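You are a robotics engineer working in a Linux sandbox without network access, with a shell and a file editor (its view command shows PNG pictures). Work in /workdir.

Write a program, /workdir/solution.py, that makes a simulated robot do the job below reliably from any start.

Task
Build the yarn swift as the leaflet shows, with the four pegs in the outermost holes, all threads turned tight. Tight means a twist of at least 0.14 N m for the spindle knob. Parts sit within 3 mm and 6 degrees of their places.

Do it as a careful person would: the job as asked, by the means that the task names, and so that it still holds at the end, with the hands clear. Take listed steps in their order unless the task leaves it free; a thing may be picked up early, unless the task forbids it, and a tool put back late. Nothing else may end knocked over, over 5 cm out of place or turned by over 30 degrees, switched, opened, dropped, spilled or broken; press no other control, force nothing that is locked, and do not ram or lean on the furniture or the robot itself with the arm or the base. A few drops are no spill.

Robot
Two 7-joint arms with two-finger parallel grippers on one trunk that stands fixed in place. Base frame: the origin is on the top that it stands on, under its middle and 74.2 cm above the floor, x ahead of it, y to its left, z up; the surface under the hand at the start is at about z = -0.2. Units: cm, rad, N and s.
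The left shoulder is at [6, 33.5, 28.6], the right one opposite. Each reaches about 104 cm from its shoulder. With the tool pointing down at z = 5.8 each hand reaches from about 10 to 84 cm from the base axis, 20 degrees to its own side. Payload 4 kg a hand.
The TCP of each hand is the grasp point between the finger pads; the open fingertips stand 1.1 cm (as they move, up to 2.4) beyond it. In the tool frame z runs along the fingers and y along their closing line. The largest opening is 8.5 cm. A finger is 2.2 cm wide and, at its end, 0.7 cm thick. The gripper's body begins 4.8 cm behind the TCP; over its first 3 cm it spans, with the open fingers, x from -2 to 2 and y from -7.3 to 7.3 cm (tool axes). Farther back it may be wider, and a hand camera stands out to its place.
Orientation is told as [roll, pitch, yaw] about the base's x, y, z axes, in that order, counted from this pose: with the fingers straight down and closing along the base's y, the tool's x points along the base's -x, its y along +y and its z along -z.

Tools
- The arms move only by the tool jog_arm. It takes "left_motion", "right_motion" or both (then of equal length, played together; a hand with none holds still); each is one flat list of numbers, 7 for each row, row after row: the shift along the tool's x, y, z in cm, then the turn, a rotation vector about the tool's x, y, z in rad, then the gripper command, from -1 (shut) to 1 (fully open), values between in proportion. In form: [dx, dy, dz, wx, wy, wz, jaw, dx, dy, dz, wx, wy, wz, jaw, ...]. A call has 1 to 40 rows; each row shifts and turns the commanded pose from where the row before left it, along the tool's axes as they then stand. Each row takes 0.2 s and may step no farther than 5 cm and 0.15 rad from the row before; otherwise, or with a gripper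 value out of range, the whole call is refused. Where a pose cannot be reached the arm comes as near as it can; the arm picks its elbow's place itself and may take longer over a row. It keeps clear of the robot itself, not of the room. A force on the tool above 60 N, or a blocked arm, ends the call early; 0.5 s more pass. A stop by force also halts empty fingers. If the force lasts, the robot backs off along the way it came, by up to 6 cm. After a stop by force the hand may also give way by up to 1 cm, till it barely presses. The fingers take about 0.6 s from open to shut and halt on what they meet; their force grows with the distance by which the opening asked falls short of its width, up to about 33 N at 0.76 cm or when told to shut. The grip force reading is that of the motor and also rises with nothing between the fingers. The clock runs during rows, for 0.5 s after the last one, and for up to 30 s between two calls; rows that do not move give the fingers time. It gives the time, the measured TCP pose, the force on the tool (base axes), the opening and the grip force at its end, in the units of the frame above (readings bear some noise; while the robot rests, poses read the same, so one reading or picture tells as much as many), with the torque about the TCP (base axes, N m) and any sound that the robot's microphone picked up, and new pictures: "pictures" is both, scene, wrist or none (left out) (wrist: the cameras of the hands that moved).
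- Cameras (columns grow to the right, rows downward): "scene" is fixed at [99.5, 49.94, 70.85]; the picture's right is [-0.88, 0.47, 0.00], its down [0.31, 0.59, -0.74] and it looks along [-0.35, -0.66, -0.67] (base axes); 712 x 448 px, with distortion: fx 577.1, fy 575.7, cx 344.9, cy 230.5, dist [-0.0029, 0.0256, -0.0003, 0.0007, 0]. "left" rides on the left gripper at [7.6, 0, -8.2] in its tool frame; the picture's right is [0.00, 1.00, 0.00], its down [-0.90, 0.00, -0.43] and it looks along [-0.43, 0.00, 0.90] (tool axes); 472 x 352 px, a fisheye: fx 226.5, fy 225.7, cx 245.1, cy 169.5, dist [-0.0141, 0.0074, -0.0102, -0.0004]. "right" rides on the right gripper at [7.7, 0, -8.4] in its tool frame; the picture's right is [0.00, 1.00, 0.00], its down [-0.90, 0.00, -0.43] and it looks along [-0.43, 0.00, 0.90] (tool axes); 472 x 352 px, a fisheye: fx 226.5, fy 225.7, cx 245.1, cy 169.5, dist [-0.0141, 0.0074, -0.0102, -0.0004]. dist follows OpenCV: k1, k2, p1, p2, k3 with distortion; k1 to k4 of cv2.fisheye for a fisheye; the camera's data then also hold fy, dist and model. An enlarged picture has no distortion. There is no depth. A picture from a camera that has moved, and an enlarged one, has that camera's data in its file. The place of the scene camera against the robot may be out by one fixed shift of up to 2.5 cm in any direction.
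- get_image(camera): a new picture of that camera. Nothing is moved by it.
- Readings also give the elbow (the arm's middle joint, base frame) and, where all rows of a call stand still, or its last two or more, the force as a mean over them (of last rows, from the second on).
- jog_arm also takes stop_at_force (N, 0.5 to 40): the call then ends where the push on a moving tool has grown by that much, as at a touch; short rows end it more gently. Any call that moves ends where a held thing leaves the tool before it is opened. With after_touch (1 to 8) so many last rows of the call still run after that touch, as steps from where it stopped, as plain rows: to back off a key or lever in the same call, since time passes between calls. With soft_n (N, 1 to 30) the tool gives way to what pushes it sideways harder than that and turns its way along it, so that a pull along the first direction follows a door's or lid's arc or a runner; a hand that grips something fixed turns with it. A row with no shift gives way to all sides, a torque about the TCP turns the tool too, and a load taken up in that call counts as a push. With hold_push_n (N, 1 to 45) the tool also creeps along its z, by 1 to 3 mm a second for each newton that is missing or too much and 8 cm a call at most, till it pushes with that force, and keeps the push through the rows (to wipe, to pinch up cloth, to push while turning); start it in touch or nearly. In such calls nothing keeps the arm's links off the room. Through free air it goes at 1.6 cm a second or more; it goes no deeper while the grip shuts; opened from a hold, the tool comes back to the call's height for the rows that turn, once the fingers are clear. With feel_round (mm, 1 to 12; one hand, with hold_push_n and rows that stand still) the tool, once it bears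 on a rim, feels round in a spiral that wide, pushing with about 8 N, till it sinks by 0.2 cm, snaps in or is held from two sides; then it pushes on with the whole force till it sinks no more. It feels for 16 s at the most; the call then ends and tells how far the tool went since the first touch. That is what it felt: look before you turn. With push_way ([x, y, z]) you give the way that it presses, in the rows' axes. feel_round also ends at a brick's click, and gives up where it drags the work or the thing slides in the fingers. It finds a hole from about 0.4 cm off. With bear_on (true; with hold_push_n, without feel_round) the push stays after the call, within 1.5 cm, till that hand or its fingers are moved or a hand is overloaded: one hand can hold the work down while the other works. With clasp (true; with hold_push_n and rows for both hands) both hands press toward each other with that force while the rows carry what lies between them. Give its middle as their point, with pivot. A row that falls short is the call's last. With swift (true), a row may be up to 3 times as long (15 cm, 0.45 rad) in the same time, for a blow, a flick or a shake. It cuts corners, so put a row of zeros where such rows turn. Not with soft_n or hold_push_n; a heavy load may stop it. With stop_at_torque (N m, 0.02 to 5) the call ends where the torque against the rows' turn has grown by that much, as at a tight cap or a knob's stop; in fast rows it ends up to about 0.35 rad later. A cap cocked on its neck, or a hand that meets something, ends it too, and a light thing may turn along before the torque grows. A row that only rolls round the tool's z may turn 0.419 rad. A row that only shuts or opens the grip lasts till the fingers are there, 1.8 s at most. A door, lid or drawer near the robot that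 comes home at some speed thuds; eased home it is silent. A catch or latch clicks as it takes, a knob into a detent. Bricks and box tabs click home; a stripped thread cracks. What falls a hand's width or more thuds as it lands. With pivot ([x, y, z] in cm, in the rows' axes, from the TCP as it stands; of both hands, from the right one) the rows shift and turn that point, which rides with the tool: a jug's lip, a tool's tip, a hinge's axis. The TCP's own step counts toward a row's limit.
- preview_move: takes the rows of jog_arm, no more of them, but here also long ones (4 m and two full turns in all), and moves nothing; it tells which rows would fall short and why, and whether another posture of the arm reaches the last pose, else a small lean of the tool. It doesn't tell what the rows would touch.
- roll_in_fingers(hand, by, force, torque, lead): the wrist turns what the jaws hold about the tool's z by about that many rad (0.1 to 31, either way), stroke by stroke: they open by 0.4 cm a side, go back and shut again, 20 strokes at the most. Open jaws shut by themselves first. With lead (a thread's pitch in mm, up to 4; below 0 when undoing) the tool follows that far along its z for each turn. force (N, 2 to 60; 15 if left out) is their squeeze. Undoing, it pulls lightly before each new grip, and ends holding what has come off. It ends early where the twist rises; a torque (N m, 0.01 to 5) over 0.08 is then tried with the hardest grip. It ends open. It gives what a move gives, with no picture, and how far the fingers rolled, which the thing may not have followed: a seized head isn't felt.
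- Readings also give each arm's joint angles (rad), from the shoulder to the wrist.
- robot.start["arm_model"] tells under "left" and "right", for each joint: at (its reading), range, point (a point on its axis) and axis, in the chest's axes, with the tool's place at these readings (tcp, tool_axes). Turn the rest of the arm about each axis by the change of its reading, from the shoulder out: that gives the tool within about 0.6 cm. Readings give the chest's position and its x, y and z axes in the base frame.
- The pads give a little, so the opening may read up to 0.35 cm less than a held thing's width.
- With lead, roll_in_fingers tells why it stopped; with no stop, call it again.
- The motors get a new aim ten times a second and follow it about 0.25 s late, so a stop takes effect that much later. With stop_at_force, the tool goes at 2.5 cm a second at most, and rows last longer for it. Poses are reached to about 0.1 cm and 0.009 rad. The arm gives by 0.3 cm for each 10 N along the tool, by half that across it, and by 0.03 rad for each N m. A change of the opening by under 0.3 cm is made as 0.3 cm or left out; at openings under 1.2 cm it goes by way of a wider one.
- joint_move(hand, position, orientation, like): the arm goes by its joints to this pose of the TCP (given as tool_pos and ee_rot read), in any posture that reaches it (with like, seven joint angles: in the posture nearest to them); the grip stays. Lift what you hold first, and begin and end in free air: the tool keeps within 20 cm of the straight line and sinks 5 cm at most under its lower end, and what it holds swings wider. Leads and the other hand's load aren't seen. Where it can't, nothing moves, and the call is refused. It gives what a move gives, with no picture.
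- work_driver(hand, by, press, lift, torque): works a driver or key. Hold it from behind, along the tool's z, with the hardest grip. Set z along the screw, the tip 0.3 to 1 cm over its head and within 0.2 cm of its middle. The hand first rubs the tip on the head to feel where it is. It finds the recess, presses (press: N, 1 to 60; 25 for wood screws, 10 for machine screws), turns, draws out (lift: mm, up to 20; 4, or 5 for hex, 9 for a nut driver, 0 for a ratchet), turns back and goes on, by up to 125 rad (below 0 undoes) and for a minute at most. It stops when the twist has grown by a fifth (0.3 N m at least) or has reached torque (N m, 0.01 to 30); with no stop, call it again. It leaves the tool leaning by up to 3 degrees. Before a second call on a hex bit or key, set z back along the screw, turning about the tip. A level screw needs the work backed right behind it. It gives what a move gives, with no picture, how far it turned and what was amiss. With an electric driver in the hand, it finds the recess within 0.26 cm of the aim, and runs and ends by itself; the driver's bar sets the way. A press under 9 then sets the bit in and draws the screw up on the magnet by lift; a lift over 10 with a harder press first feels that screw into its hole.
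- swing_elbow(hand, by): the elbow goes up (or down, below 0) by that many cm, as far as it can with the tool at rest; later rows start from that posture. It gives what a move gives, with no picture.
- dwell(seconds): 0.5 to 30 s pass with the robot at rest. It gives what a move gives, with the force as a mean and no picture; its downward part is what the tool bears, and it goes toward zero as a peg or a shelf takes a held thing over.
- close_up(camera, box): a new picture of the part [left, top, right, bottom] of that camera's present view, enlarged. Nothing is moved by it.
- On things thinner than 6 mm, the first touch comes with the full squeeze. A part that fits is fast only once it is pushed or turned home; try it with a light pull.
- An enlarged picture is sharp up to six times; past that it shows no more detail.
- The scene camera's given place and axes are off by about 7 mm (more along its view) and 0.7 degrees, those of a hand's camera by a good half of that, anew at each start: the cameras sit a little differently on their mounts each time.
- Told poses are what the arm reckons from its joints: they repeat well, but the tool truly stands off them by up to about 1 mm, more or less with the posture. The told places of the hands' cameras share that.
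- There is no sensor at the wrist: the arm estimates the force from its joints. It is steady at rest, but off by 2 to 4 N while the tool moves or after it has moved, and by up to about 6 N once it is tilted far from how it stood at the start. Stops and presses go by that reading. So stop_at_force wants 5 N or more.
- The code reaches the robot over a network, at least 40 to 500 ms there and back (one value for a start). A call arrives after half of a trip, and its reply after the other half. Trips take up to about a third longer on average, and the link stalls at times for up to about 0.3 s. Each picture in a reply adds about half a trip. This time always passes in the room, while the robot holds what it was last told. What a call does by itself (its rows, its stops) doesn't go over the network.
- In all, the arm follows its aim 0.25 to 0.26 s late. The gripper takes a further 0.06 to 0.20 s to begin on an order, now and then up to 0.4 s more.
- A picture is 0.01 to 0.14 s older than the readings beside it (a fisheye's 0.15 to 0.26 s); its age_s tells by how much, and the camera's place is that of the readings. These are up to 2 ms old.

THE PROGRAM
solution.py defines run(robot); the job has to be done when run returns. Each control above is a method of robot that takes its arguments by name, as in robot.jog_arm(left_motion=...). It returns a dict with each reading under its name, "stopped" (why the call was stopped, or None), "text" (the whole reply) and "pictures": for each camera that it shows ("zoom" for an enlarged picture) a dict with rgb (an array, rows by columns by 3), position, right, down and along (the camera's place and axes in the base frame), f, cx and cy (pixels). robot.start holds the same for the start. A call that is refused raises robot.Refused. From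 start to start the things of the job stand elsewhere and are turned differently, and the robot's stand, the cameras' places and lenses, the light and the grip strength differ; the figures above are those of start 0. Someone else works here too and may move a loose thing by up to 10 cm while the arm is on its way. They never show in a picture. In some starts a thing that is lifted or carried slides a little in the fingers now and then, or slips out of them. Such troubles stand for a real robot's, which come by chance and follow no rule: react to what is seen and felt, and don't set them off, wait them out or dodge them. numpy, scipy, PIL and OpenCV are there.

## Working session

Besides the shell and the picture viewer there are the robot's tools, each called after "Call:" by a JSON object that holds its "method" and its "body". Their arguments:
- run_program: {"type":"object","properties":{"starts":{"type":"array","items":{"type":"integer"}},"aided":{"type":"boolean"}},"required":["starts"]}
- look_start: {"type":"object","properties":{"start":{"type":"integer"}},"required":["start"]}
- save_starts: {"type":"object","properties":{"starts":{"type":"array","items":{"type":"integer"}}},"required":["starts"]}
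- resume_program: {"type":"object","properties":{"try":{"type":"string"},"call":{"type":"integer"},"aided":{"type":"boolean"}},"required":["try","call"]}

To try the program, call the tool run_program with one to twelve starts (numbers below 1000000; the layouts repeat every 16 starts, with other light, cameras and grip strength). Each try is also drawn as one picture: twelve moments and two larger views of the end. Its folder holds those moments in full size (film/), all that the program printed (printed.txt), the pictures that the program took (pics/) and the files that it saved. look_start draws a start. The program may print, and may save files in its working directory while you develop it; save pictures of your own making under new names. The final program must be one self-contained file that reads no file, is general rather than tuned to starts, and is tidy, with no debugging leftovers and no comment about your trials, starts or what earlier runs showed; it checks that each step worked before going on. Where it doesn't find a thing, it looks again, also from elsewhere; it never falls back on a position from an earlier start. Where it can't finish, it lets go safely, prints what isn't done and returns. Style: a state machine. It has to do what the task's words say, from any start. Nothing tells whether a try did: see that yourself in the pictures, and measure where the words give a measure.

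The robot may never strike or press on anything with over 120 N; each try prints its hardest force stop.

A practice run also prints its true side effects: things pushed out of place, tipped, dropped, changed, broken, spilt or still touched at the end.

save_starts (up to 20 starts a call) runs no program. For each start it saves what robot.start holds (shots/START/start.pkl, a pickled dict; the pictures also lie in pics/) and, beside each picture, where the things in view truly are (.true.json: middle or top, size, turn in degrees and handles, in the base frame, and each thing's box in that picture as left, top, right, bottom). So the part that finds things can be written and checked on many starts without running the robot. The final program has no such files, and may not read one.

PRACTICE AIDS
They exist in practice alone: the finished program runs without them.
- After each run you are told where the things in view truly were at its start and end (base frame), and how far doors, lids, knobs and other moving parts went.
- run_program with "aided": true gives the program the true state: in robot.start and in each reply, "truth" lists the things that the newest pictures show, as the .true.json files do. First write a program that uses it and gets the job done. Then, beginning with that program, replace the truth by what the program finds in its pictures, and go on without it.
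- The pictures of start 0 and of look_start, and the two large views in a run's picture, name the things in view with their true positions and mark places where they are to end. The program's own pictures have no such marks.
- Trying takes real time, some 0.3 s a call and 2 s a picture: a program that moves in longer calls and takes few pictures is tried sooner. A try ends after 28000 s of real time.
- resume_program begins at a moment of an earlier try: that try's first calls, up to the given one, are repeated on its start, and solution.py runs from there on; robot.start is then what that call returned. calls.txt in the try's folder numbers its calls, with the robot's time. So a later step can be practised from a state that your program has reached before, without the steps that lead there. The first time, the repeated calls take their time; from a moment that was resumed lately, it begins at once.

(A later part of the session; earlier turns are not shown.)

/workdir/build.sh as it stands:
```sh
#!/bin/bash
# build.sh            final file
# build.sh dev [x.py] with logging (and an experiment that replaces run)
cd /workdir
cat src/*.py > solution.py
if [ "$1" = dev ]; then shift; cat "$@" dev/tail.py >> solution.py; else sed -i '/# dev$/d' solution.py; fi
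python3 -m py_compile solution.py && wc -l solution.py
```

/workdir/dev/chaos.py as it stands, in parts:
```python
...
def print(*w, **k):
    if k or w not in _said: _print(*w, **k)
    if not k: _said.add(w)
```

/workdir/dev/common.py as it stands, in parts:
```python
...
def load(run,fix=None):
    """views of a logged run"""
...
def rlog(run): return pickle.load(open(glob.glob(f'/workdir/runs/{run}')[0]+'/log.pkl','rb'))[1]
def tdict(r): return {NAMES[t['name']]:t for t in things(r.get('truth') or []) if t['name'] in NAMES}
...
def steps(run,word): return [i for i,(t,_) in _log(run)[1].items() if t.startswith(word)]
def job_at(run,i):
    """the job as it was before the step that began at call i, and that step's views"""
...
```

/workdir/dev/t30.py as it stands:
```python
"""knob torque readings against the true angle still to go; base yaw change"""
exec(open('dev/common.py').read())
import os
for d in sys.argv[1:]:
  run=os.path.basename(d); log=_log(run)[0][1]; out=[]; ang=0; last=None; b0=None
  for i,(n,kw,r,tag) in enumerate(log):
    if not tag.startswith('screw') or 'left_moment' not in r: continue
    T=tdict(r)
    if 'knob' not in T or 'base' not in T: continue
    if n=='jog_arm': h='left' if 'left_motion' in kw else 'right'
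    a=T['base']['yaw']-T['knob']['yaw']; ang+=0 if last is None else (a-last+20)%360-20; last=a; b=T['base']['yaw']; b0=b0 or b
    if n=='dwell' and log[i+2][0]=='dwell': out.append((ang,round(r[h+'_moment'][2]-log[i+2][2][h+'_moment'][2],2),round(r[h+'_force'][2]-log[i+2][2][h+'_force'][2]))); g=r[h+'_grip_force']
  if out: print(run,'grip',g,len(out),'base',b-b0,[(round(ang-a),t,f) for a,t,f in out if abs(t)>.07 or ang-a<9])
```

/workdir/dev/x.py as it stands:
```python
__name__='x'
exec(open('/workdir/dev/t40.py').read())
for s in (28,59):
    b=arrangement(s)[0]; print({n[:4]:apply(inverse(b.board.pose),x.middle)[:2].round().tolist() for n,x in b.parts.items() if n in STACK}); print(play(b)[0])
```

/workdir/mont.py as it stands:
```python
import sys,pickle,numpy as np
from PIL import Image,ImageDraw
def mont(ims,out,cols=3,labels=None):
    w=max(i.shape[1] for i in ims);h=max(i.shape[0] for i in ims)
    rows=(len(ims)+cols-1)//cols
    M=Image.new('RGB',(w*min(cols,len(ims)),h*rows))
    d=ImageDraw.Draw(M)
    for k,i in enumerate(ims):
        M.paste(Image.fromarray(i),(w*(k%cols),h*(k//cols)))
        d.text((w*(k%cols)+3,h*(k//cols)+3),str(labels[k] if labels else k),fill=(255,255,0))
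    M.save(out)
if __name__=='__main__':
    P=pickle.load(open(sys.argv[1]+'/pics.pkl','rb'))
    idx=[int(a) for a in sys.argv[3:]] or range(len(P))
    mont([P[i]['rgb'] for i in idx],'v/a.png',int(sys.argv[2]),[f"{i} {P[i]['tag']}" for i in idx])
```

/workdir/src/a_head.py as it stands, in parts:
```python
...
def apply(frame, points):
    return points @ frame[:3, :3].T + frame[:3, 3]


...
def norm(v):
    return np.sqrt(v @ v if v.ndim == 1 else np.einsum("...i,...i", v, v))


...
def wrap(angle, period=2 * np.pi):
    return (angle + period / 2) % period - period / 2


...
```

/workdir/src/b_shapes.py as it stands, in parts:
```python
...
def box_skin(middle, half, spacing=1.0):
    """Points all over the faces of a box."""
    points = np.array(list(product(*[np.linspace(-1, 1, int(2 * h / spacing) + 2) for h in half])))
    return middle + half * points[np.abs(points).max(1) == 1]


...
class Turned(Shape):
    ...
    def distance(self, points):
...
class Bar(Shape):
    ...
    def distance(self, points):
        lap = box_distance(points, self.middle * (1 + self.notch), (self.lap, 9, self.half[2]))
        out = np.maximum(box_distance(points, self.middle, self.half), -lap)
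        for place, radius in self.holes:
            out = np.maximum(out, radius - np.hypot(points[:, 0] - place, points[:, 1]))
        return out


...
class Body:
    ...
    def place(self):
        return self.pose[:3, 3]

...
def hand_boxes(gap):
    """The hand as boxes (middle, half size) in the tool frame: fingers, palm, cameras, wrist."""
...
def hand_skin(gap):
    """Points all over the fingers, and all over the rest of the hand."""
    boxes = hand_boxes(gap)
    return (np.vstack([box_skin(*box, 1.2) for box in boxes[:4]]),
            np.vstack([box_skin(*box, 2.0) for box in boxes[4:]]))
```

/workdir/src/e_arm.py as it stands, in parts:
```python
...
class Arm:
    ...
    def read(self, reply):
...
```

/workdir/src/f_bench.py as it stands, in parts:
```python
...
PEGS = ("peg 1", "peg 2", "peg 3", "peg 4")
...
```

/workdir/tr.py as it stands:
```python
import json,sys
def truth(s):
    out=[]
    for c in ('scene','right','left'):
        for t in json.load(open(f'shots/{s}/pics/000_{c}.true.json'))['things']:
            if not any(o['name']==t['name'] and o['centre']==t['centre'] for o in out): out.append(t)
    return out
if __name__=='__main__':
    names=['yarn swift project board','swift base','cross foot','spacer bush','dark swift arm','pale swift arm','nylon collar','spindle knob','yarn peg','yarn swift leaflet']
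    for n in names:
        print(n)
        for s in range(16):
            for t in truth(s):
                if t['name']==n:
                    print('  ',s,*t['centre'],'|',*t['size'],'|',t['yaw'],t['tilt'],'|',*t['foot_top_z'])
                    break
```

```bash
cd /workdir; sed -n '95,126p' dev/mock.py | cut -c1-260; python3 - <<'E'
import pickle,numpy as np
s,l=pickle.load(open('/tmp/mock8/log.pkl','rb'))
for n,kw,r,t in l[493:498]:
    if 'left_tool_pos' in r: print(t,r['left_tool_pos'],r['left_finger_gap'],r['stopped'])
E
```

```text
    def jog_arm(s,stop_at_force=None,stop_at_torque=None,hold_push_n=None,**kw):
        h='left' if 'left_motion' in kw else 'right'; a=s.A[h]; rows=np.reshape(kw[h+'_motion'],(-1,7)); s.t+=.7
        assert 1<=len(rows)<=40 and norm(rows[:,:3]).max()<=5 and abs(rows[:,6]).max()<=1
        assert all(norm(r[3:6])<=(.15 if r[3] or r[4] else .419) for r in rows)
        for r in rows:
            s.t+=.2; old=a.tool; a.tool=a.tool@pose(r[:3],r[3:6]); a.roll+=wrap(a.twist(a.tool)-a.roll); want=(r[6]+1)*4.25
            if abs(a.roll)>2.9: s.say('WRIST STOP',h)
            if norm(apply(a.tool,-31*Z)-a.shoulder)>73.5: s.say('OUT OF REACH',h)
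            if h in s.held and want>a.gap: s.release(h)
            if h not in s.held:
                for n,b in s.P.items():
                    if n!='base' and want<grip_width(b.shape)<=a.gap and b.distance(apply(a.tool,np.array([[0,.5,1.8],[-.7,.5,2.2],[.7,.5,2.2]]))).min()<.1: s.held[h]=n,inverse(a.tool)@b.pose; want=grip_width(b.shape)
                a.gap=want
            n=s.held.get(h,[None])[0]; hand=apply(a.tool,np.vstack(hand_skin(round(a.gap,1)))); hit=None
            if n: s.P[n]=s.P[n].at(a.tool@s.held[h][1])
            on=n=='knob' and norm((s.P[n].place-s.P['base'].place)[:2])<.25
            for m,b in list(s.P.items())+[('board',s.b.board)]:
                if m!=n and distance_to([b],hand,.1).min()<-.1: hit='hand',m
                if n and m!=n and not(n in PEGS and m=='board' and tilt(s.P[n].pose)<.1) and min(distance_to([b],s.P[n].skin,.1).min(),distance_to([s.P[n]],b.skin,.1).min())<-.13: hit=n,m
            if on and s.P[n].place[2]<s.B[2,3]+8*s.s+.9*(1-s.turned/44)-.15: hit=n,'thread'
            if on and abs(r[5])>.005 and hold_push_n:
                s.turned+=r[5]; a.tool=shifted(a.tool,Z*(s.B[2,3]+8*s.s+.9*max(0,1-s.turned/44)-s.P[n].place[2]))
                if s.turned>44:
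                    s.turned=44; s.mz=.45
                    if stop_at_torque: return s.reply('torque')
            if hit and stop_at_force and r[:3]@a.tool[2,:3]<0:
                a.tool=old
                if n: s.P[n]=s.P[n].at(a.tool@s.held[h][1])
                s.say('touch',*hit); return s.reply('force')
            if hit: s.say('COLLISION',*hit)
            if n and not on and norm(r[:3])>.5 and s.rng.random()<s.slip: s.say('SLIP',n); s.release(h); a.gap=0.; return s.reply('the held thing left the tool')
        return s.reply()
reach peg 4 [68.84872279 36.40820441 15.13301413] 8.5 None
grip peg 4 [68.84213263 36.41225166 15.13301389] 2.903957 None
grip peg 4 [68.84212305 36.41224969  7.24841451] 2.903957 force
choose peg 4 [68.84212224 36.41224966 15.12561155] 2.903957 None
```

```bash
cd /workdir; rm -rf runs/m8; cp -r /tmp/mock8 runs/m8; python3 - <<'E'
exec(open('/workdir/dev/common.py').read())
def show(run):
  for i in steps(run,'grip peg')[:4]:
    j,_=job_at(run,i); p=j.plan; b=j.bench.parts[j.name]; g=inverse(b.pose)@p.pick
    d=[b.distance(apply(p.pick,box_skin(*x,.3))).min() for x in hand_boxes(p.opening)]
    print(run,j.name,round(g[2,3],2),round(norm(g[:2,3]),2),np.round(d,1)[[0,2,4,6,8,9,10]], round(b.distance(apply(p.pick,np.vstack(hand_skin(2.9)))).min(),2))
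show('m8'); show('035_start72')
j,_=job_at('m8',495); print({n:x.place.round() for n,x in j.bench.parts.items() if n in PEGS})
E
rm -rf runs/m8; grep "^plan peg" /tmp/mock8/notes.txt | head -4
```

```text
m8 peg 1 4.78 1.04 [ 0.8  0.8  0.5 -0.1  1.   4.9  5.7] -0.09
m8 peg 1 4.78 1.04 [ 0.8  0.8  0.5 -0.1  1.   4.9  5.7] -0.09
m8 peg 1 4.78 1.04 [ 0.8  0.8  0.5 -0.1  1.   4.9  5.7] -0.09
m8 peg 2 4.78 1.04 [ 0.8  0.8  0.5 -0.1  1.   4.9  5.7] -0.09
035_start72 peg 1 4.78 1.04 [ 0.8  0.8  0.5 -0.1  1.   4.9  5.7] -0.1
035_start72 peg 2 4.78 1.04 [ 0.8  0.8  0.5 -0.1  1.   4.9  5.7] -0.1
035_start72 peg 3 4.78 1.04 [ 0.8  0.8  0.5 -0.1  1.   4.9  5.8] -0.1
035_start72 peg 4 4.78 1.04 [ 0.8  0.8  0.5 -0.1  1.   4.9  6.1] -0.1
{'peg 4': array([70., 36.,  2.]), 'peg 1': array([48.,  4.,  6.]), 'peg 2': array([72.,  4.,  6.]), 'peg 3': array([48., 28.,  6.])}
plan peg 1 0 left True 0.4 [49.588 37.143  6.755] [47.721  4.75  11.221]
plan peg 1 0 left True 0.4 [49.586 37.141  6.755] [47.726  4.749 11.221]
plan peg 1 0 left True 0.4 [49.586 37.141  6.755] [47.725  4.751 11.221]
plan peg 2 0 left True 0.3 [56.108 35.674  6.754] [71.049  4.358 11.221]
```

```bash
cd /workdir; sed -i 's/distance_to(\[b\],hand,.1).min()<-.1:/distance_to([b],hand,.1).min()<(-.7 if m in PEGS else -.1):/' dev/mock.py; ./build.sh dev
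```

```text
1984 solution.py
```

Call:
{"method": "run_program", "body": {"starts": [75,76,77,80,81,87,88,90,93,105], "aided": true}}

```text
start 75: the program ran to its end; ended at 982 s after 530 calls; force stops 0; side effects: wj amp knob on the floor; picture: runs/036_start75/film.png
truly, at the start (base frame, cm): cross foot middle [69.0, -27.5, 1.1], turned 95.0 degrees; spacer bush middle [63.3, -25.4, 1.5], turned 112.0 degrees; dark swift arm middle [50.7, -5.9, 1.1], turned -84.0 degrees; pale swift arm middle [46.4, -24.3, 1.1], turned 95.0 degrees; nylon collar middle [72.8, -15.0, 0.7], turned 158.0 degrees; yarn peg middle [62.8, 32.7, 6.0], turned 95.0 degrees; yarn peg middle [56.1, 32.1, 6.0], turned 95.0 degrees; yarn peg middle [49.4, 31.4, 6.0], turned 95.0 degrees; yarn peg middle [42.7, 30.8, 6.0], turned 95.0 degrees; spindle knob middle [61.3, -15.5, 1.2], turned 126.0 degrees; yarn swift leaflet middle [25.9, -23.8, 12.3], turned 103.0 degrees; swift base middle [54.8, 10.4, 4.6], turned 95.0 degrees; yarn swift project board middle [56.1, -4.0, 0.7], turned 95.0 degrees; duster middle [33.3, 50.0, 0.7], its own corners [[39.3, 48.5, 0.4], [37.9, 56.6, -0.7], [25.9, 42.7, -0.7], [31.8, 36.1, -0.5]], 32% lying open
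truly, at the end (base frame, cm): cross foot middle [55.1, 10.5, 1.1], turned -5.0 degrees; spacer bush middle [55.2, 10.5, 3.5], turned 163.0 degrees; dark swift arm middle [55.2, 10.5, 5.8], turned -50.0 degrees; pale swift arm middle [55.2, 10.5, 5.8], turned 40.0 degrees; nylon collar middle [55.1, 10.5, 7.2], turned 164.0 degrees; yarn peg middle [44.0, 23.8, 10.6], turned 145.0 degrees; yarn peg middle [68.5, 21.6, 10.6], turned 130.0 degrees; yarn peg middle [41.8, -0.6, 10.6], turned -35.0 degrees; yarn peg middle [66.3, -2.8, 10.6], turned 10.0 degrees; spindle knob middle [55.1, 10.5, 8.9], turned 95.0 degrees; purple band t-shirt middle [43.3, -65.0, 3.6], its own corners (two of the hem, then the upper outer ends) [[56.3, -63.8, -0.3], [42.8, -67.5, -0.6], [52.4, -51.8, -0.7], [51.8, -70.6, -0.7]], the middle of its top edge [30.3, -63.3, -0.3], 13% lying open; duster middle [33.3, 50.0, 0.7], its own corners [[39.3, 48.5, 0.4], [37.9, 56.6, -0.7], [25.9, 42.7, -0.7], [31.8, 36.1, -0.5]], 32% lying open; yarn swift leaflet middle [25.9, -23.8, 12.3], turned 103.0 degrees
The swift is built.
real 1426 cpu 118 calls 530 from 8286

start 76: the program ran to its end; ended at 1122 s after 561 calls; force stops 0; side effects: none; picture: runs/036_start76/film.png
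truly, at the start (base frame, cm): cross foot middle [72.8, -4.4, 1.0], turned 91.0 degrees; spacer bush middle [70.8, 11.7, 1.8], turned 38.0 degrees; dark swift arm middle [65.3, 2.8, 1.4], turned 93.0 degrees; pale swift arm middle [45.0, -1.9, 1.4], turned 85.0 degrees; nylon collar middle [59.9, -8.4, 0.9], turned 32.0 degrees; yarn peg middle [65.4, 45.3, 6.1], turned 91.0 degrees; yarn peg middle [58.8, 45.2, 6.1], turned 91.0 degrees; yarn peg middle [52.2, 45.1, 6.1], turned 91.0 degrees; yarn peg middle [45.7, 45.0, 6.1], turned 91.0 degrees; spindle knob middle [53.0, -18.4, 1.5], turned -148.0 degrees; yarn swift leaflet middle [22.1, 0.6, 12.3], turned 73.0 degrees; swift base middle [55.8, 24.3, 4.8], turned 91.0 degrees; yarn swift project board middle [56.0, 10.2, 0.9], turned 91.0 degrees; duster middle [37.6, 66.0, 1.0], its own corners [[43.4, 64.0, 0.8], [42.8, 72.1, -0.4], [29.7, 59.3, -0.4], [35.0, 52.2, -0.2]], 32% lying open
truly, at the end (base frame, cm): cross foot middle [56.0, 24.4, 1.4], turned 3.0 degrees; dark swift arm middle [56.0, 24.4, 5.9], turned 136.0 degrees; pale swift arm middle [56.0, 24.4, 5.9], turned -134.0 degrees; nylon collar middle [56.0, 24.4, 7.3], turned 62.0 degrees; yarn peg middle [67.7, 36.6, 10.6], turned 92.0 degrees; yarn peg middle [43.8, 36.1, 10.6], turned 91.0 degrees; yarn peg middle [68.2, 12.7, 10.6], turned 106.0 degrees; yarn peg middle [44.3, 12.2, 10.6], turned 136.0 degrees; spindle knob middle [56.0, 24.4, 9.0], turned -110.0 degrees; purple band t-shirt middle [38.2, -49.5, 3.9], its own corners (two of the hem, then the upper outer ends) [[51.2, -49.4, 0.0], [37.4, -52.0, -0.3], [48.3, -37.1, -0.4], [46.2, -55.8, -0.4]], the middle of its top edge [25.3, -46.8, 0.0], 13% lying open; duster middle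 [37.6, 66.0, 1.0], its own corners [[43.4, 64.0, 0.8], [42.8, 72.1, -0.4], [29.7, 59.3, -0.4], [35.0, 52.2, -0.2]], 32% lying open; swift base middle [56.0, 24.4, 4.8], turned 92.0 degrees
cross foot: stopped in row 4 (left hand): the held thing left the tool; the commanded pose is now the measured one
cross foot: it is no longer where it was
dark arm: stopped in row 4 (left hand): the held thing left the tool; the commanded pose is now the measured one
The swift is built.
real 1471 cpu 140 calls 561 from 8231

start 77: the program ran to its end; ended at 1100 s after 541 calls; force stops 0; side effects: none; picture: runs/036_start77/film.png
truly, at the start (base frame, cm): cross foot middle [66.9, -27.3, 1.4], turned 81.0 degrees; spacer bush middle [75.4, -10.2, 1.0], turned -83.0 degrees; dark swift arm middle [52.6, -16.5, 1.4], turned 88.0 degrees; pale swift arm middle [45.6, -16.2, 1.4], turned 88.0 degrees; nylon collar middle [62.1, 0.4, 0.9], turned 119.0 degrees; yarn peg middle [68.5, 36.2, 6.1], turned 88.0 degrees; yarn peg middle [62.0, 36.5, 6.1], turned 88.0 degrees; yarn peg middle [55.5, 36.7, 6.1], turned 88.0 degrees; yarn peg middle [49.0, 36.9, 6.1], turned 88.0 degrees; spindle knob middle [59.9, -15.4, 1.5], turned -94.0 degrees; yarn swift leaflet middle [22.1, -4.1, 13.1], turned 101.0 degrees; duster middle [41.9, 58.5, 1.0], its own corners [[47.6, 56.3, 0.8], [47.3, 64.4, -0.4], [33.6, 52.3, -0.4], [38.6, 44.9, -0.2]], 32% lying open; yarn swift project board middle [57.5, 2.0, 0.9], turned 88.0 degrees; swift base middle [58.0, 15.9, 4.7], turned 88.0 degrees
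truly, at the end (base frame, cm): cross foot middle [58.2, 15.8, 1.4], turned -4.0 degrees; dark swift arm middle [58.2, 15.8, 5.9], turned 131.0 degrees; pale swift arm middle [58.2, 15.8, 5.9], turned 41.0 degrees; nylon collar middle [58.2, 15.8, 7.2], turned 120.0 degrees; yarn peg middle [47.3, 28.5, 10.5], turned 13.0 degrees; yarn peg middle [70.9, 26.8, 10.5], turned 56.0 degrees; yarn peg middle [45.5, 4.8, 10.5], turned -19.0 degrees; yarn peg middle [69.2, 3.2, 10.5], turned 116.0 degrees; spindle knob middle [58.2, 15.8, 8.9], turned -45.0 degrees; purple band t-shirt middle [36.8, -56.8, 3.9], its own corners (two of the hem, then the upper outer ends) [[49.9, -57.4, 0.0], [35.9, -59.3, -0.3], [47.5, -45.0, -0.4], [44.5, -63.5, -0.4]], the middle of its top edge [24.1, -53.5, 0.0], 13% lying open; duster middle [41.9, 58.5, 1.0], its own corners [[47.6, 56.3, 0.8], [47.3, 64.4, -0.4], [33.6, 52.3, -0.4], [38.6, 44.9, -0.2]], 32% lying open
collar: it is no longer where it was
The swift is built.
real 1501 cpu 132 calls 541 from 8268

start 80: the program ran to its end; ended at 1019 s after 532 calls; force stops 0; side effects: none; picture: runs/036_start80/film.png
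truly, at the start (base frame, cm): cross foot middle [76.2, -40.5, 1.6], turned 97.0 degrees; spacer bush middle [70.6, -10.2, 2.1], turned -25.0 degrees; dark swift arm middle [51.5, -20.7, 1.7], turned 90.0 degrees; pale swift arm middle [44.9, -25.6, 1.7], turned 94.0 degrees; nylon collar middle [68.0, -24.9, 1.2], turned -100.0 degrees; yarn peg middle [65.9, 24.7, 6.6], turned 93.0 degrees; yarn peg middle [59.1, 24.3, 6.6], turned 93.0 degrees; yarn peg middle [52.2, 23.9, 6.6], turned 93.0 degrees; yarn peg middle [45.4, 23.5, 6.6], turned 93.0 degrees; spindle knob middle [60.9, -38.3, 1.8], turned -6.0 degrees; yarn swift leaflet middle [24.7, -30.4, 12.9], turned 85.0 degrees; yarn swift project board middle [57.8, -12.2, 1.2], turned 93.0 degrees; swift base middle [56.9, 2.5, 5.2], turned 93.0 degrees; duster middle [36.9, 42.6, 1.3], its own corners [[42.8, 40.9, 1.0], [41.7, 49.1, -0.2], [29.2, 35.6, -0.2], [34.9, 28.7, 0.0]], 32% lying open
truly, at the end (base frame, cm): cross foot middle [57.1, 2.6, 1.7], turned -175.0 degrees; spacer bush middle [57.0, 2.6, 4.1], turned -31.0 degrees; dark swift arm middle [57.1, 2.6, 6.4], turned -42.0 degrees; pale swift arm middle [57.0, 2.6, 6.4], turned 48.0 degrees; nylon collar middle [57.1, 2.6, 7.9], turned -71.0 degrees; yarn peg middle [68.8, 15.7, 11.3], turned 78.0 degrees; yarn peg middle [43.9, 14.3, 11.3], turned 153.0 degrees; yarn peg middle [70.2, -9.1, 11.3], turned 108.0 degrees; yarn peg middle [45.2, -10.5, 11.3], turned 18.0 degrees; spindle knob middle [57.1, 2.6, 9.6], turned -14.0 degrees; duster middle [36.9, 42.6, 1.3], its own corners [[42.8, 40.9, 1.0], [41.7, 49.1, -0.2], [29.2, 35.6, -0.2], [34.9, 28.7, 0.0]], 32% lying open; purple band t-shirt middle [42.9, -72.7, 4.1], its own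 corners (two of the hem, then the upper outer ends) [[55.9, -71.9, 0.2], [42.2, -75.2, -0.1], [52.4, -59.8, -0.1], [51.1, -78.6, -0.1]], the middle of its top edge [29.9, -70.6, 0.3], 13% lying open; yarn swift leaflet middle [24.7, -30.4, 12.9], turned 85.0 degrees
The swift is built.
real 1436 cpu 127 calls 532 from 8264

start 81: the program ran to its end; ended at 1372 s after 575 calls; force stops 0; side effects: none; picture: runs/036_start81/film.png
truly, at the start (base frame, cm): cross foot middle [69.9, -28.3, 1.2], turned 78.0 degrees; spacer bush middle [56.2, -13.5, 1.5], turned -63.0 degrees; dark swift arm middle [50.8, -20.2, 1.2], turned 86.0 degrees; pale swift arm middle [43.7, -19.7, 1.2], turned 86.0 degrees; nylon collar middle [56.9, -6.3, 0.7], turned -49.0 degrees; yarn peg middle [68.7, 32.6, 5.9], turned 86.0 degrees; yarn peg middle [62.1, 33.0, 5.9], turned 86.0 degrees; yarn peg middle [55.5, 33.5, 5.9], turned 86.0 degrees; yarn peg middle [49.0, 34.0, 5.9], turned 86.0 degrees; spindle knob middle [72.1, -11.0, 1.0], turned 67.0 degrees; duster middle [42.7, 55.3, 0.8], its own corners [[48.3, 52.9, 0.5], [48.3, 61.1, -0.7], [34.2, 49.4, -0.7], [38.9, 41.8, -0.5]], 32% lying open; yarn swift leaflet middle [23.3, -4.4, 12.8], turned 90.0 degrees; yarn swift project board middle [56.4, -1.7, 0.7], turned 86.0 degrees
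truly, at the end (base frame, cm): cross foot middle [57.6, 12.3, 1.2], turned -22.0 degrees; spacer bush middle [57.5, 12.3, 3.4], turned -16.0 degrees; dark swift arm middle [57.5, 12.3, 5.7], turned 114.0 degrees; pale swift arm middle [57.5, 12.3, 5.7], turned 24.0 degrees; nylon collar middle [57.5, 12.3, 7.1], turned -52.0 degrees; yarn peg middle [50.4, 27.8, 10.4], turned 114.0 degrees; yarn peg middle [72.9, 19.4, 10.4], turned 50.0 degrees; yarn peg middle [42.0, 5.3, 10.4], turned 40.0 degrees; yarn peg middle [64.5, -3.1, 10.4], turned 100.0 degrees; spindle knob middle [57.6, 12.3, 8.8], turned 74.0 degrees; duster middle [42.7, 55.3, 0.8], its own corners [[48.3, 52.9, 0.5], [48.3, 61.1, -0.7], [34.2, 49.4, -0.7], [38.9, 41.8, -0.5]], 32% lying open; purple band t-shirt middle [33.7, -59.8, 3.6], its own corners (two of the hem, then the upper outer ends) [[46.7, -60.7, -0.3], [32.7, -62.2, -0.6], [44.8, -48.3, -0.6], [41.1, -66.7, -0.6]], the middle of its top edge [21.1, -56.0, -0.2], 13% lying open
cross: peg 2 has come out
peg 2: it is nowhere in sight
The swift is built.
real 1672 cpu 196 calls 575 from 8233

start 87: the program ran to its end; ended at 989 s after 521 calls; force stops 0; side effects: none; picture: runs/036_start87/film.png
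truly, at the start (base frame, cm): cross foot middle [75.1, -31.2, 1.4], turned -94.0 degrees; spacer bush middle [63.3, -13.3, 2.0], turned 15.0 degrees; dark swift arm middle [54.2, -26.5, 1.6], turned 95.0 degrees; pale swift arm middle [48.4, -32.0, 1.6], turned 91.0 degrees; nylon collar middle [65.9, -29.4, 1.1], turned 144.0 degrees; yarn peg middle [63.7, 27.9, 6.2], turned 95.0 degrees; yarn peg middle [57.2, 27.3, 6.2], turned 95.0 degrees; yarn peg middle [50.7, 26.8, 6.2], turned 95.0 degrees; yarn peg middle [44.2, 26.2, 6.2], turned 95.0 degrees; spindle knob middle [62.3, -8.2, 1.7], turned 2.0 degrees; yarn swift leaflet middle [26.5, -22.2, 13.4], turned 93.0 degrees; swift base middle [55.7, 6.4, 4.9], turned 95.0 degrees; yarn swift project board middle [56.8, -7.5, 1.1], turned 95.0 degrees; duster middle [34.6, 46.7, 1.2], its own corners [[40.5, 45.2, 0.9], [39.2, 53.2, -0.2], [27.1, 39.5, -0.2], [32.9, 32.8, 0.0]], 32% lying open
truly, at the end (base frame, cm): cross foot middle [55.8, 6.4, 1.6], turned -174.0 degrees; spacer bush middle [55.8, 6.4, 3.8], turned 43.0 degrees; dark swift arm middle [55.8, 6.4, 6.1], turned -41.0 degrees; pale swift arm middle [55.8, 6.5, 6.0], turned 49.0 degrees; nylon collar middle [55.8, 6.5, 7.4], turned 170.0 degrees; yarn peg middle [43.0, 17.4, 10.7], turned 140.0 degrees; yarn peg middle [66.7, 19.2, 10.7], turned 124.0 degrees; yarn peg middle [44.9, -6.2, 10.7], turned 19.0 degrees; yarn peg middle [68.5, -4.5, 10.7], turned 19.0 degrees; spindle knob middle [55.8, 6.4, 9.1], turned -92.0 degrees; duster middle [34.6, 46.7, 1.2], its own corners [[40.5, 45.2, 0.9], [39.2, 53.2, -0.2], [27.1, 39.5, -0.2], [32.9, 32.8, 0.0]], 32% lying open; purple band t-shirt middle [43.4, -68.4, 4.1], its own corners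 (two of the hem, then the upper outer ends) [[56.4, -67.4, 0.2], [42.8, -70.9, -0.1], [52.6, -55.3, -0.2], [51.8, -74.1, -0.2]], the middle of its top edge [30.4, -66.6, 0.2], 13% lying open; yarn swift leaflet middle [26.5, -22.2, 13.4], turned 93.0 degrees
The swift is built.
real 1424 cpu 118 calls 521 from 8293

start 88: the program ran to its end; ended at 1055 s after 566 calls; force stops 0; side effects: none; picture: runs/036_start88/film.png
truly, at the start (base frame, cm): cross foot middle [76.6, -3.9, 0.6], turned -89.0 degrees; spacer bush middle [64.7, -0.4, 1.4], turned -126.0 degrees; dark swift arm middle [54.3, -22.2, 1.0], turned 91.0 degrees; pale swift arm middle [47.0, -10.8, 1.0], turned -94.0 degrees; nylon collar middle [62.7, -31.5, 0.5], turned 172.0 degrees; yarn peg middle [69.9, 36.3, 5.7], turned 90.0 degrees; yarn peg middle [63.3, 36.3, 5.7], turned 90.0 degrees; yarn peg middle [56.8, 36.3, 5.7], turned 90.0 degrees; yarn peg middle [50.3, 36.4, 5.7], turned 90.0 degrees; spindle knob middle [68.1, -11.0, 1.1], turned 73.0 degrees; yarn swift leaflet middle [27.4, -16.8, 12.7], turned 99.0 degrees; swift base middle [60.1, 15.7, 4.4], turned 90.0 degrees; yarn swift project board middle [60.1, 1.7, 0.5], turned 90.0 degrees; duster middle [42.5, 57.6, 0.6], its own corners [[48.2, 55.6, 0.4], [47.6, 63.8, -0.8], [34.4, 51.1, -0.8], [39.6, 43.9, -0.6]], 32% lying open
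truly, at the end (base frame, cm): cross foot middle [60.3, 15.6, 1.0], turned 176.0 degrees; dark swift arm middle [60.3, 15.6, 5.5], turned 132.0 degrees; pale swift arm middle [60.3, 15.6, 5.5], turned 42.0 degrees; nylon collar middle [60.3, 15.6, 6.9], turned -138.0 degrees; yarn peg middle [49.0, 28.0, 10.1], turned 118.0 degrees; yarn peg middle [72.7, 26.8, 10.1], turned 58.0 degrees; yarn peg middle [47.8, 4.4, 10.1], turned -18.0 degrees; yarn peg middle [71.5, 3.1, 10.1], turned 117.0 degrees; spindle knob middle [60.3, 15.6, 8.5], turned 129.0 degrees; purple band t-shirt middle [41.5, -57.8, 3.5], its own corners (two of the hem, then the upper outer ends) [[54.6, -57.9, -0.4], [40.7, -60.3, -0.7], [51.8, -45.6, -0.8], [49.4, -64.2, -0.8]], the middle of its top edge [28.7, -54.9, -0.4], 13% lying open; duster middle [42.5, 57.6, 0.6], its own corners [[48.2, 55.6, 0.4], [47.6, 63.8, -0.8], [34.4, 51.1, -0.8], [39.6, 43.9, -0.6]], 32% lying open
The swift is built.
real 1561 cpu 121 calls 566 from 8231

start 90: the program ran to its end; ended at 1193 s after 518 calls; force stops 0; side effects: none; picture: runs/036_start90/film.png
truly, at the start (base frame, cm): cross foot middle [67.4, -26.7, 1.2], turned 87.0 degrees; spacer bush middle [70.0, -3.7, 1.6], turned -48.0 degrees; dark swift arm middle [51.7, -17.7, 1.2], turned 89.0 degrees; pale swift arm middle [46.2, -20.3, 1.2], turned 87.0 degrees; nylon collar middle [61.5, -21.0, 0.7], turned -95.0 degrees; yarn peg middle [70.1, 32.0, 5.9], turned 87.0 degrees; yarn peg middle [63.6, 32.3, 5.9], turned 87.0 degrees; yarn peg middle [57.1, 32.7, 5.9], turned 87.0 degrees; yarn peg middle [50.5, 33.0, 5.9], turned 87.0 degrees; spindle knob middle [61.1, -30.0, 1.3], turned -79.0 degrees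; yarn swift leaflet middle [27.9, -21.3, 11.6], turned 92.0 degrees; swift base middle [59.2, 11.8, 4.5], turned 87.0 degrees; yarn swift project board middle [58.4, -2.3, 0.7], turned 87.0 degrees; duster middle [43.9, 54.6, 0.8], its own corners [[49.5, 52.2, 0.5], [49.4, 60.4, -0.6], [35.5, 48.4, -0.6], [40.3, 41.0, -0.5]], 32% lying open
truly, at the end (base frame, cm): cross foot middle [59.5, 11.4, 1.2], turned 174.0 degrees; dark swift arm middle [59.5, 11.4, 5.7], turned -52.0 degrees; pale swift arm middle [59.5, 11.4, 5.6], turned -142.0 degrees; nylon collar middle [59.5, 11.4, 7.1], turned -69.0 degrees; yarn peg middle [49.0, 24.6, 10.3], turned 113.0 degrees; yarn peg middle [72.7, 21.8, 10.3], turned 53.0 degrees; yarn peg middle [46.3, 1.0, 10.3], turned -21.0 degrees; yarn peg middle [70.0, -1.8, 10.3], turned 114.0 degrees; spindle knob middle [59.5, 11.4, 8.7], turned 24.0 degrees; purple band t-shirt middle [36.7, -60.7, 3.7], its own corners (two of the hem, then the upper outer ends) [[49.7, -61.4, -0.3], [35.8, -63.1, -0.5], [47.6, -49.0, -0.6], [44.2, -67.5, -0.6]], the middle of its top edge [24.0, -57.1, -0.2], 13% lying open; duster middle [43.9, 54.6, 0.8], its own corners [[49.5, 52.2, 0.5], [49.4, 60.4, -0.6], [35.5, 48.4, -0.6], [40.3, 41.0, -0.5]], 32% lying open; yarn swift leaflet middle [27.9, -21.3, 11.6], turned 92.0 degrees
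collar: it is no longer where it was
The swift is built.
real 1585 cpu 123 calls 518 from 8223

start 93: the program ran to its end; ended at 1228 s after 560 calls; force stops 0; side effects: none; picture: runs/036_start93/film.png
truly, at the start (base frame, cm): cross foot middle [66.9, -27.3, 1.4], turned 81.0 degrees; spacer bush middle [75.4, -10.2, 1.0], turned -83.0 degrees; dark swift arm middle [52.6, -16.5, 1.4], turned 88.0 degrees; pale swift arm middle [45.6, -16.2, 1.4], turned 88.0 degrees; nylon collar middle [62.1, 0.4, 0.9], turned 119.0 degrees; yarn peg middle [68.5, 36.2, 6.1], turned 88.0 degrees; yarn peg middle [62.0, 36.4, 6.1], turned 88.0 degrees; yarn peg middle [55.5, 36.7, 6.1], turned 88.0 degrees; yarn peg middle [49.0, 36.9, 6.1], turned 88.0 degrees; spindle knob middle [59.9, -15.4, 1.5], turned -94.0 degrees; yarn swift leaflet middle [22.1, -4.1, 13.1], turned 101.0 degrees; yarn swift project board middle [57.5, 2.0, 0.9], turned 88.0 degrees; swift base middle [58.0, 15.9, 4.7], turned 88.0 degrees; duster middle [41.9, 58.5, 1.0], its own corners [[47.6, 56.3, 0.8], [47.3, 64.4, -0.4], [33.6, 52.3, -0.4], [38.6, 44.9, -0.2]], 32% lying open
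truly, at the end (base frame, cm): cross foot middle [58.1, 15.7, 1.4], turned -4.0 degrees; dark swift arm middle [58.1, 15.7, 5.9], turned 131.0 degrees; pale swift arm middle [58.1, 15.7, 5.9], turned -139.0 degrees; nylon collar middle [58.0, 15.7, 7.2], turned 127.0 degrees; yarn peg middle [47.1, 28.4, 10.5], turned 41.0 degrees; yarn peg middle [70.8, 26.7, 10.5], turned 56.0 degrees; yarn peg middle [45.4, 4.8, 10.5], turned -24.0 degrees; yarn peg middle [69.0, 3.0, 10.5], turned 116.0 degrees; spindle knob middle [58.1, 15.7, 8.9], turned -44.0 degrees; purple band t-shirt middle [36.8, -56.8, 3.9], its own corners (two of the hem, then the upper outer ends) [[49.8, -57.4, 0.0], [35.9, -59.3, -0.3], [47.5, -45.0, -0.4], [44.5, -63.5, -0.4]], the middle of its top edge [24.1, -53.5, 0.0], 13% lying open; duster middle [41.9, 58.5, 1.0], its own corners [[47.6, 56.3, 0.8], [47.3, 64.4, -0.4], [33.6, 52.3, -0.4], [38.6, 44.9, -0.2]], 32% lying open
The swift is built.
real 1676 cpu 128 calls 560 from 8267

start 105: the program ran to its end; ended at 1087 s after 532 calls; force stops 0; side effects: none; picture: runs/036_start105/film.png
truly, at the start (base frame, cm): cross foot middle [80.2, -20.7, 1.8], turned -56.0 degrees; spacer bush middle [65.9, -17.2, 2.2], turned 13.0 degrees; dark swift arm middle [60.0, -23.3, 1.8], turned 135.0 degrees; pale swift arm middle [54.9, -28.5, 1.8], turned 135.0 degrees; nylon collar middle [55.9, 1.1, 1.3], turned -45.0 degrees; yarn peg middle [30.7, 26.6, 6.7], turned 135.0 degrees; yarn peg middle [25.9, 21.7, 6.7], turned 135.0 degrees; yarn peg middle [21.1, 16.8, 6.7], turned 135.0 degrees; yarn peg middle [16.2, 12.0, 6.7], turned 135.0 degrees; spindle knob middle [52.0, -7.6, 1.9], turned 18.0 degrees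; swift base middle [38.9, 4.0, 5.3], turned 135.0 degrees; yarn swift leaflet middle [36.3, -39.8, 12.5], turned 130.0 degrees; yarn swift project board middle [49.3, -6.4, 1.3], turned 135.0 degrees
truly, at the end (base frame, cm): cross foot middle [38.8, 3.7, 1.8], turned -143.0 degrees; spacer bush middle [38.8, 3.8, 4.1], turned -14.0 degrees; dark swift arm middle [38.8, 3.8, 6.5], turned 169.0 degrees; pale swift arm middle [38.8, 3.8, 6.5], turned -101.0 degrees; nylon collar middle [38.8, 3.8, 7.9], turned -51.0 degrees; yarn peg middle [21.5, 7.1, 11.4], turned 94.0 degrees; yarn peg middle [42.2, 21.1, 11.3], turned 109.0 degrees; yarn peg middle [35.3, -13.4, 11.4], turned 18.0 degrees; yarn peg middle [56.1, 0.5, 11.4], turned 139.0 degrees; spindle knob middle [38.8, 3.7, 9.7], turned -128.0 degrees; yarn swift leaflet middle [36.3, -39.8, 12.5], turned 130.0 degrees
The swift is built.
real 1519 cpu 118 calls 532 from 8315
```

```bash
cd /workdir; export OMP_NUM_THREADS=1; python3 dev/t30.py runs/036_* | sed 's/036_start//'; grep -A40 "review" runs/036_start81/notes.txt | grep "^inspect\|^==\|^plan\|SETB" | sed 's/  */ /g' | cut -c1-110 | head -24; python3 - <<'E'
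exec(open('/workdir/dev/common.py').read())
for run in('036_start81','036_start75','036_start105'):
    last=None; out=[]
    for i,(n,kw,r,tag) in enumerate(rlog(run),1):
        T=tdict(r); t=T.get('cross foot')
        if t and 'bush' in T and norm(np.subtract(t['centre'],T['bush']['centre'])[:2])<1 and (last is None or abs(wrap(t['yaw']-last,360))>=2): out.append(f"{i} {tag[:5]} {t['yaw']:.0f}"); last=t['yaw']
    print(run,*out,sep='|')
E
```

```text
105 grip 39.9 14 base -9.0 [(1255, 0.09, 13), (0, 0.16, 10), (0, 0.0, 12), (0, 0.42, 10), (0, 0.35, 12)]
75 grip 32.9 16 base -12.0 [(1175, 0.1, 10), (-1, 0.33, 11), (0, 0.39, 10)]
76 grip 31.4 10 base 2.0 [(2, 0.18, 12), (0, 0.4, 11)]
77 grip 40.8 12 base -3.0 [(1, 0.17, 10), (0, 0.36, 11)]
80 grip 31.6 14 base 1.0 [(7, 0.19, 10), (0, 0.14, 11), (0, 0.37, 11)]
81 grip 41.9 9 base -18.0 [(0, 0.34, 9), (0, 0.39, 10)]
87 grip 31.5 13 base 0.0 [(3, 0.14, 10), (0, 0.24, 10)]
88 grip 41.4 18 base -5.0 [(-1, 0.38, 11), (-1, 0.38, 10)]
90 grip 40.9 11 base -4.0 [(0, 0.25, 9), (0, 0.36, 8)]
93 grip 37.4 16 base -3.0 [(1835, -0.08, 10), (2, 0.18, 9), (0, 0.39, 9)]
== 464 review peg 4
inspect peg 1 [64.676 -2.909 10.416] 0.0 -> [64.537 -3.08 10.4 ] 0.0 0.35
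inspect peg 2 [42.294 5.592 10.416] 0.0 -> [35.897 -2.984 0.437] 1.6 0.41
inspect peg 2 [35.897 -2.984 0.437] 0.41 -> [36.504 -3.621 -0.719] 1.6 0.13
SETBACK peg 2 has come out
== 476 recover cross
== 476 choose cross
inspect peg 2 [42.294 5.592 10.416] 0.0 -> [36.361 -2.986 0.472] 1.65 0.4
inspect peg 2 [36.361 -2.986 0.472] 0.4 -> [36.678 -2.439 1.207] 1.38 0.17
inspect peg 2 [41.979 6.036 7.184] 0.35 -> [42.193 5.501 8.112] 0.27 0.2
inspect peg 2 [52.218 12.278 2.343] 0.25 -> [52.891 11.711 2.303] 1.82 0.08
inspect peg 2 [81.816 24.44 4.462] 0.32 -> [78.973 25.245 0.075] 1.51 0.13
inspect peg 2 [54.373 34.106 4.029] 0.26 -> [55.297 33.609 5.51 ] 1.45 0.16
== 524 uncover peg 2
SETBACK it is nowhere in sight
== 524 recover peg 2
== 524 choose peg 2
inspect peg 2 [42.294 5.592 10.416] 0.0 -> [42.108 5.458 10.406] 0.0 0.6
== 532 devise peg 2
plan peg 2 0 right True 0.3 [41.739 4.487 11.462] [41.918 4.616 11.472]
== 532 reach peg 2
== 534 grip peg 2
== 538 align peg 2
== 542 enter peg 2
036_start81|109 enter -4|324 screw -14|325 screw -16|332 screw -22
036_start75|133 enter 5|372 screw -4
036_start105|116 enter -135|341 screw -133|356 screw -137|364 screw -142
```

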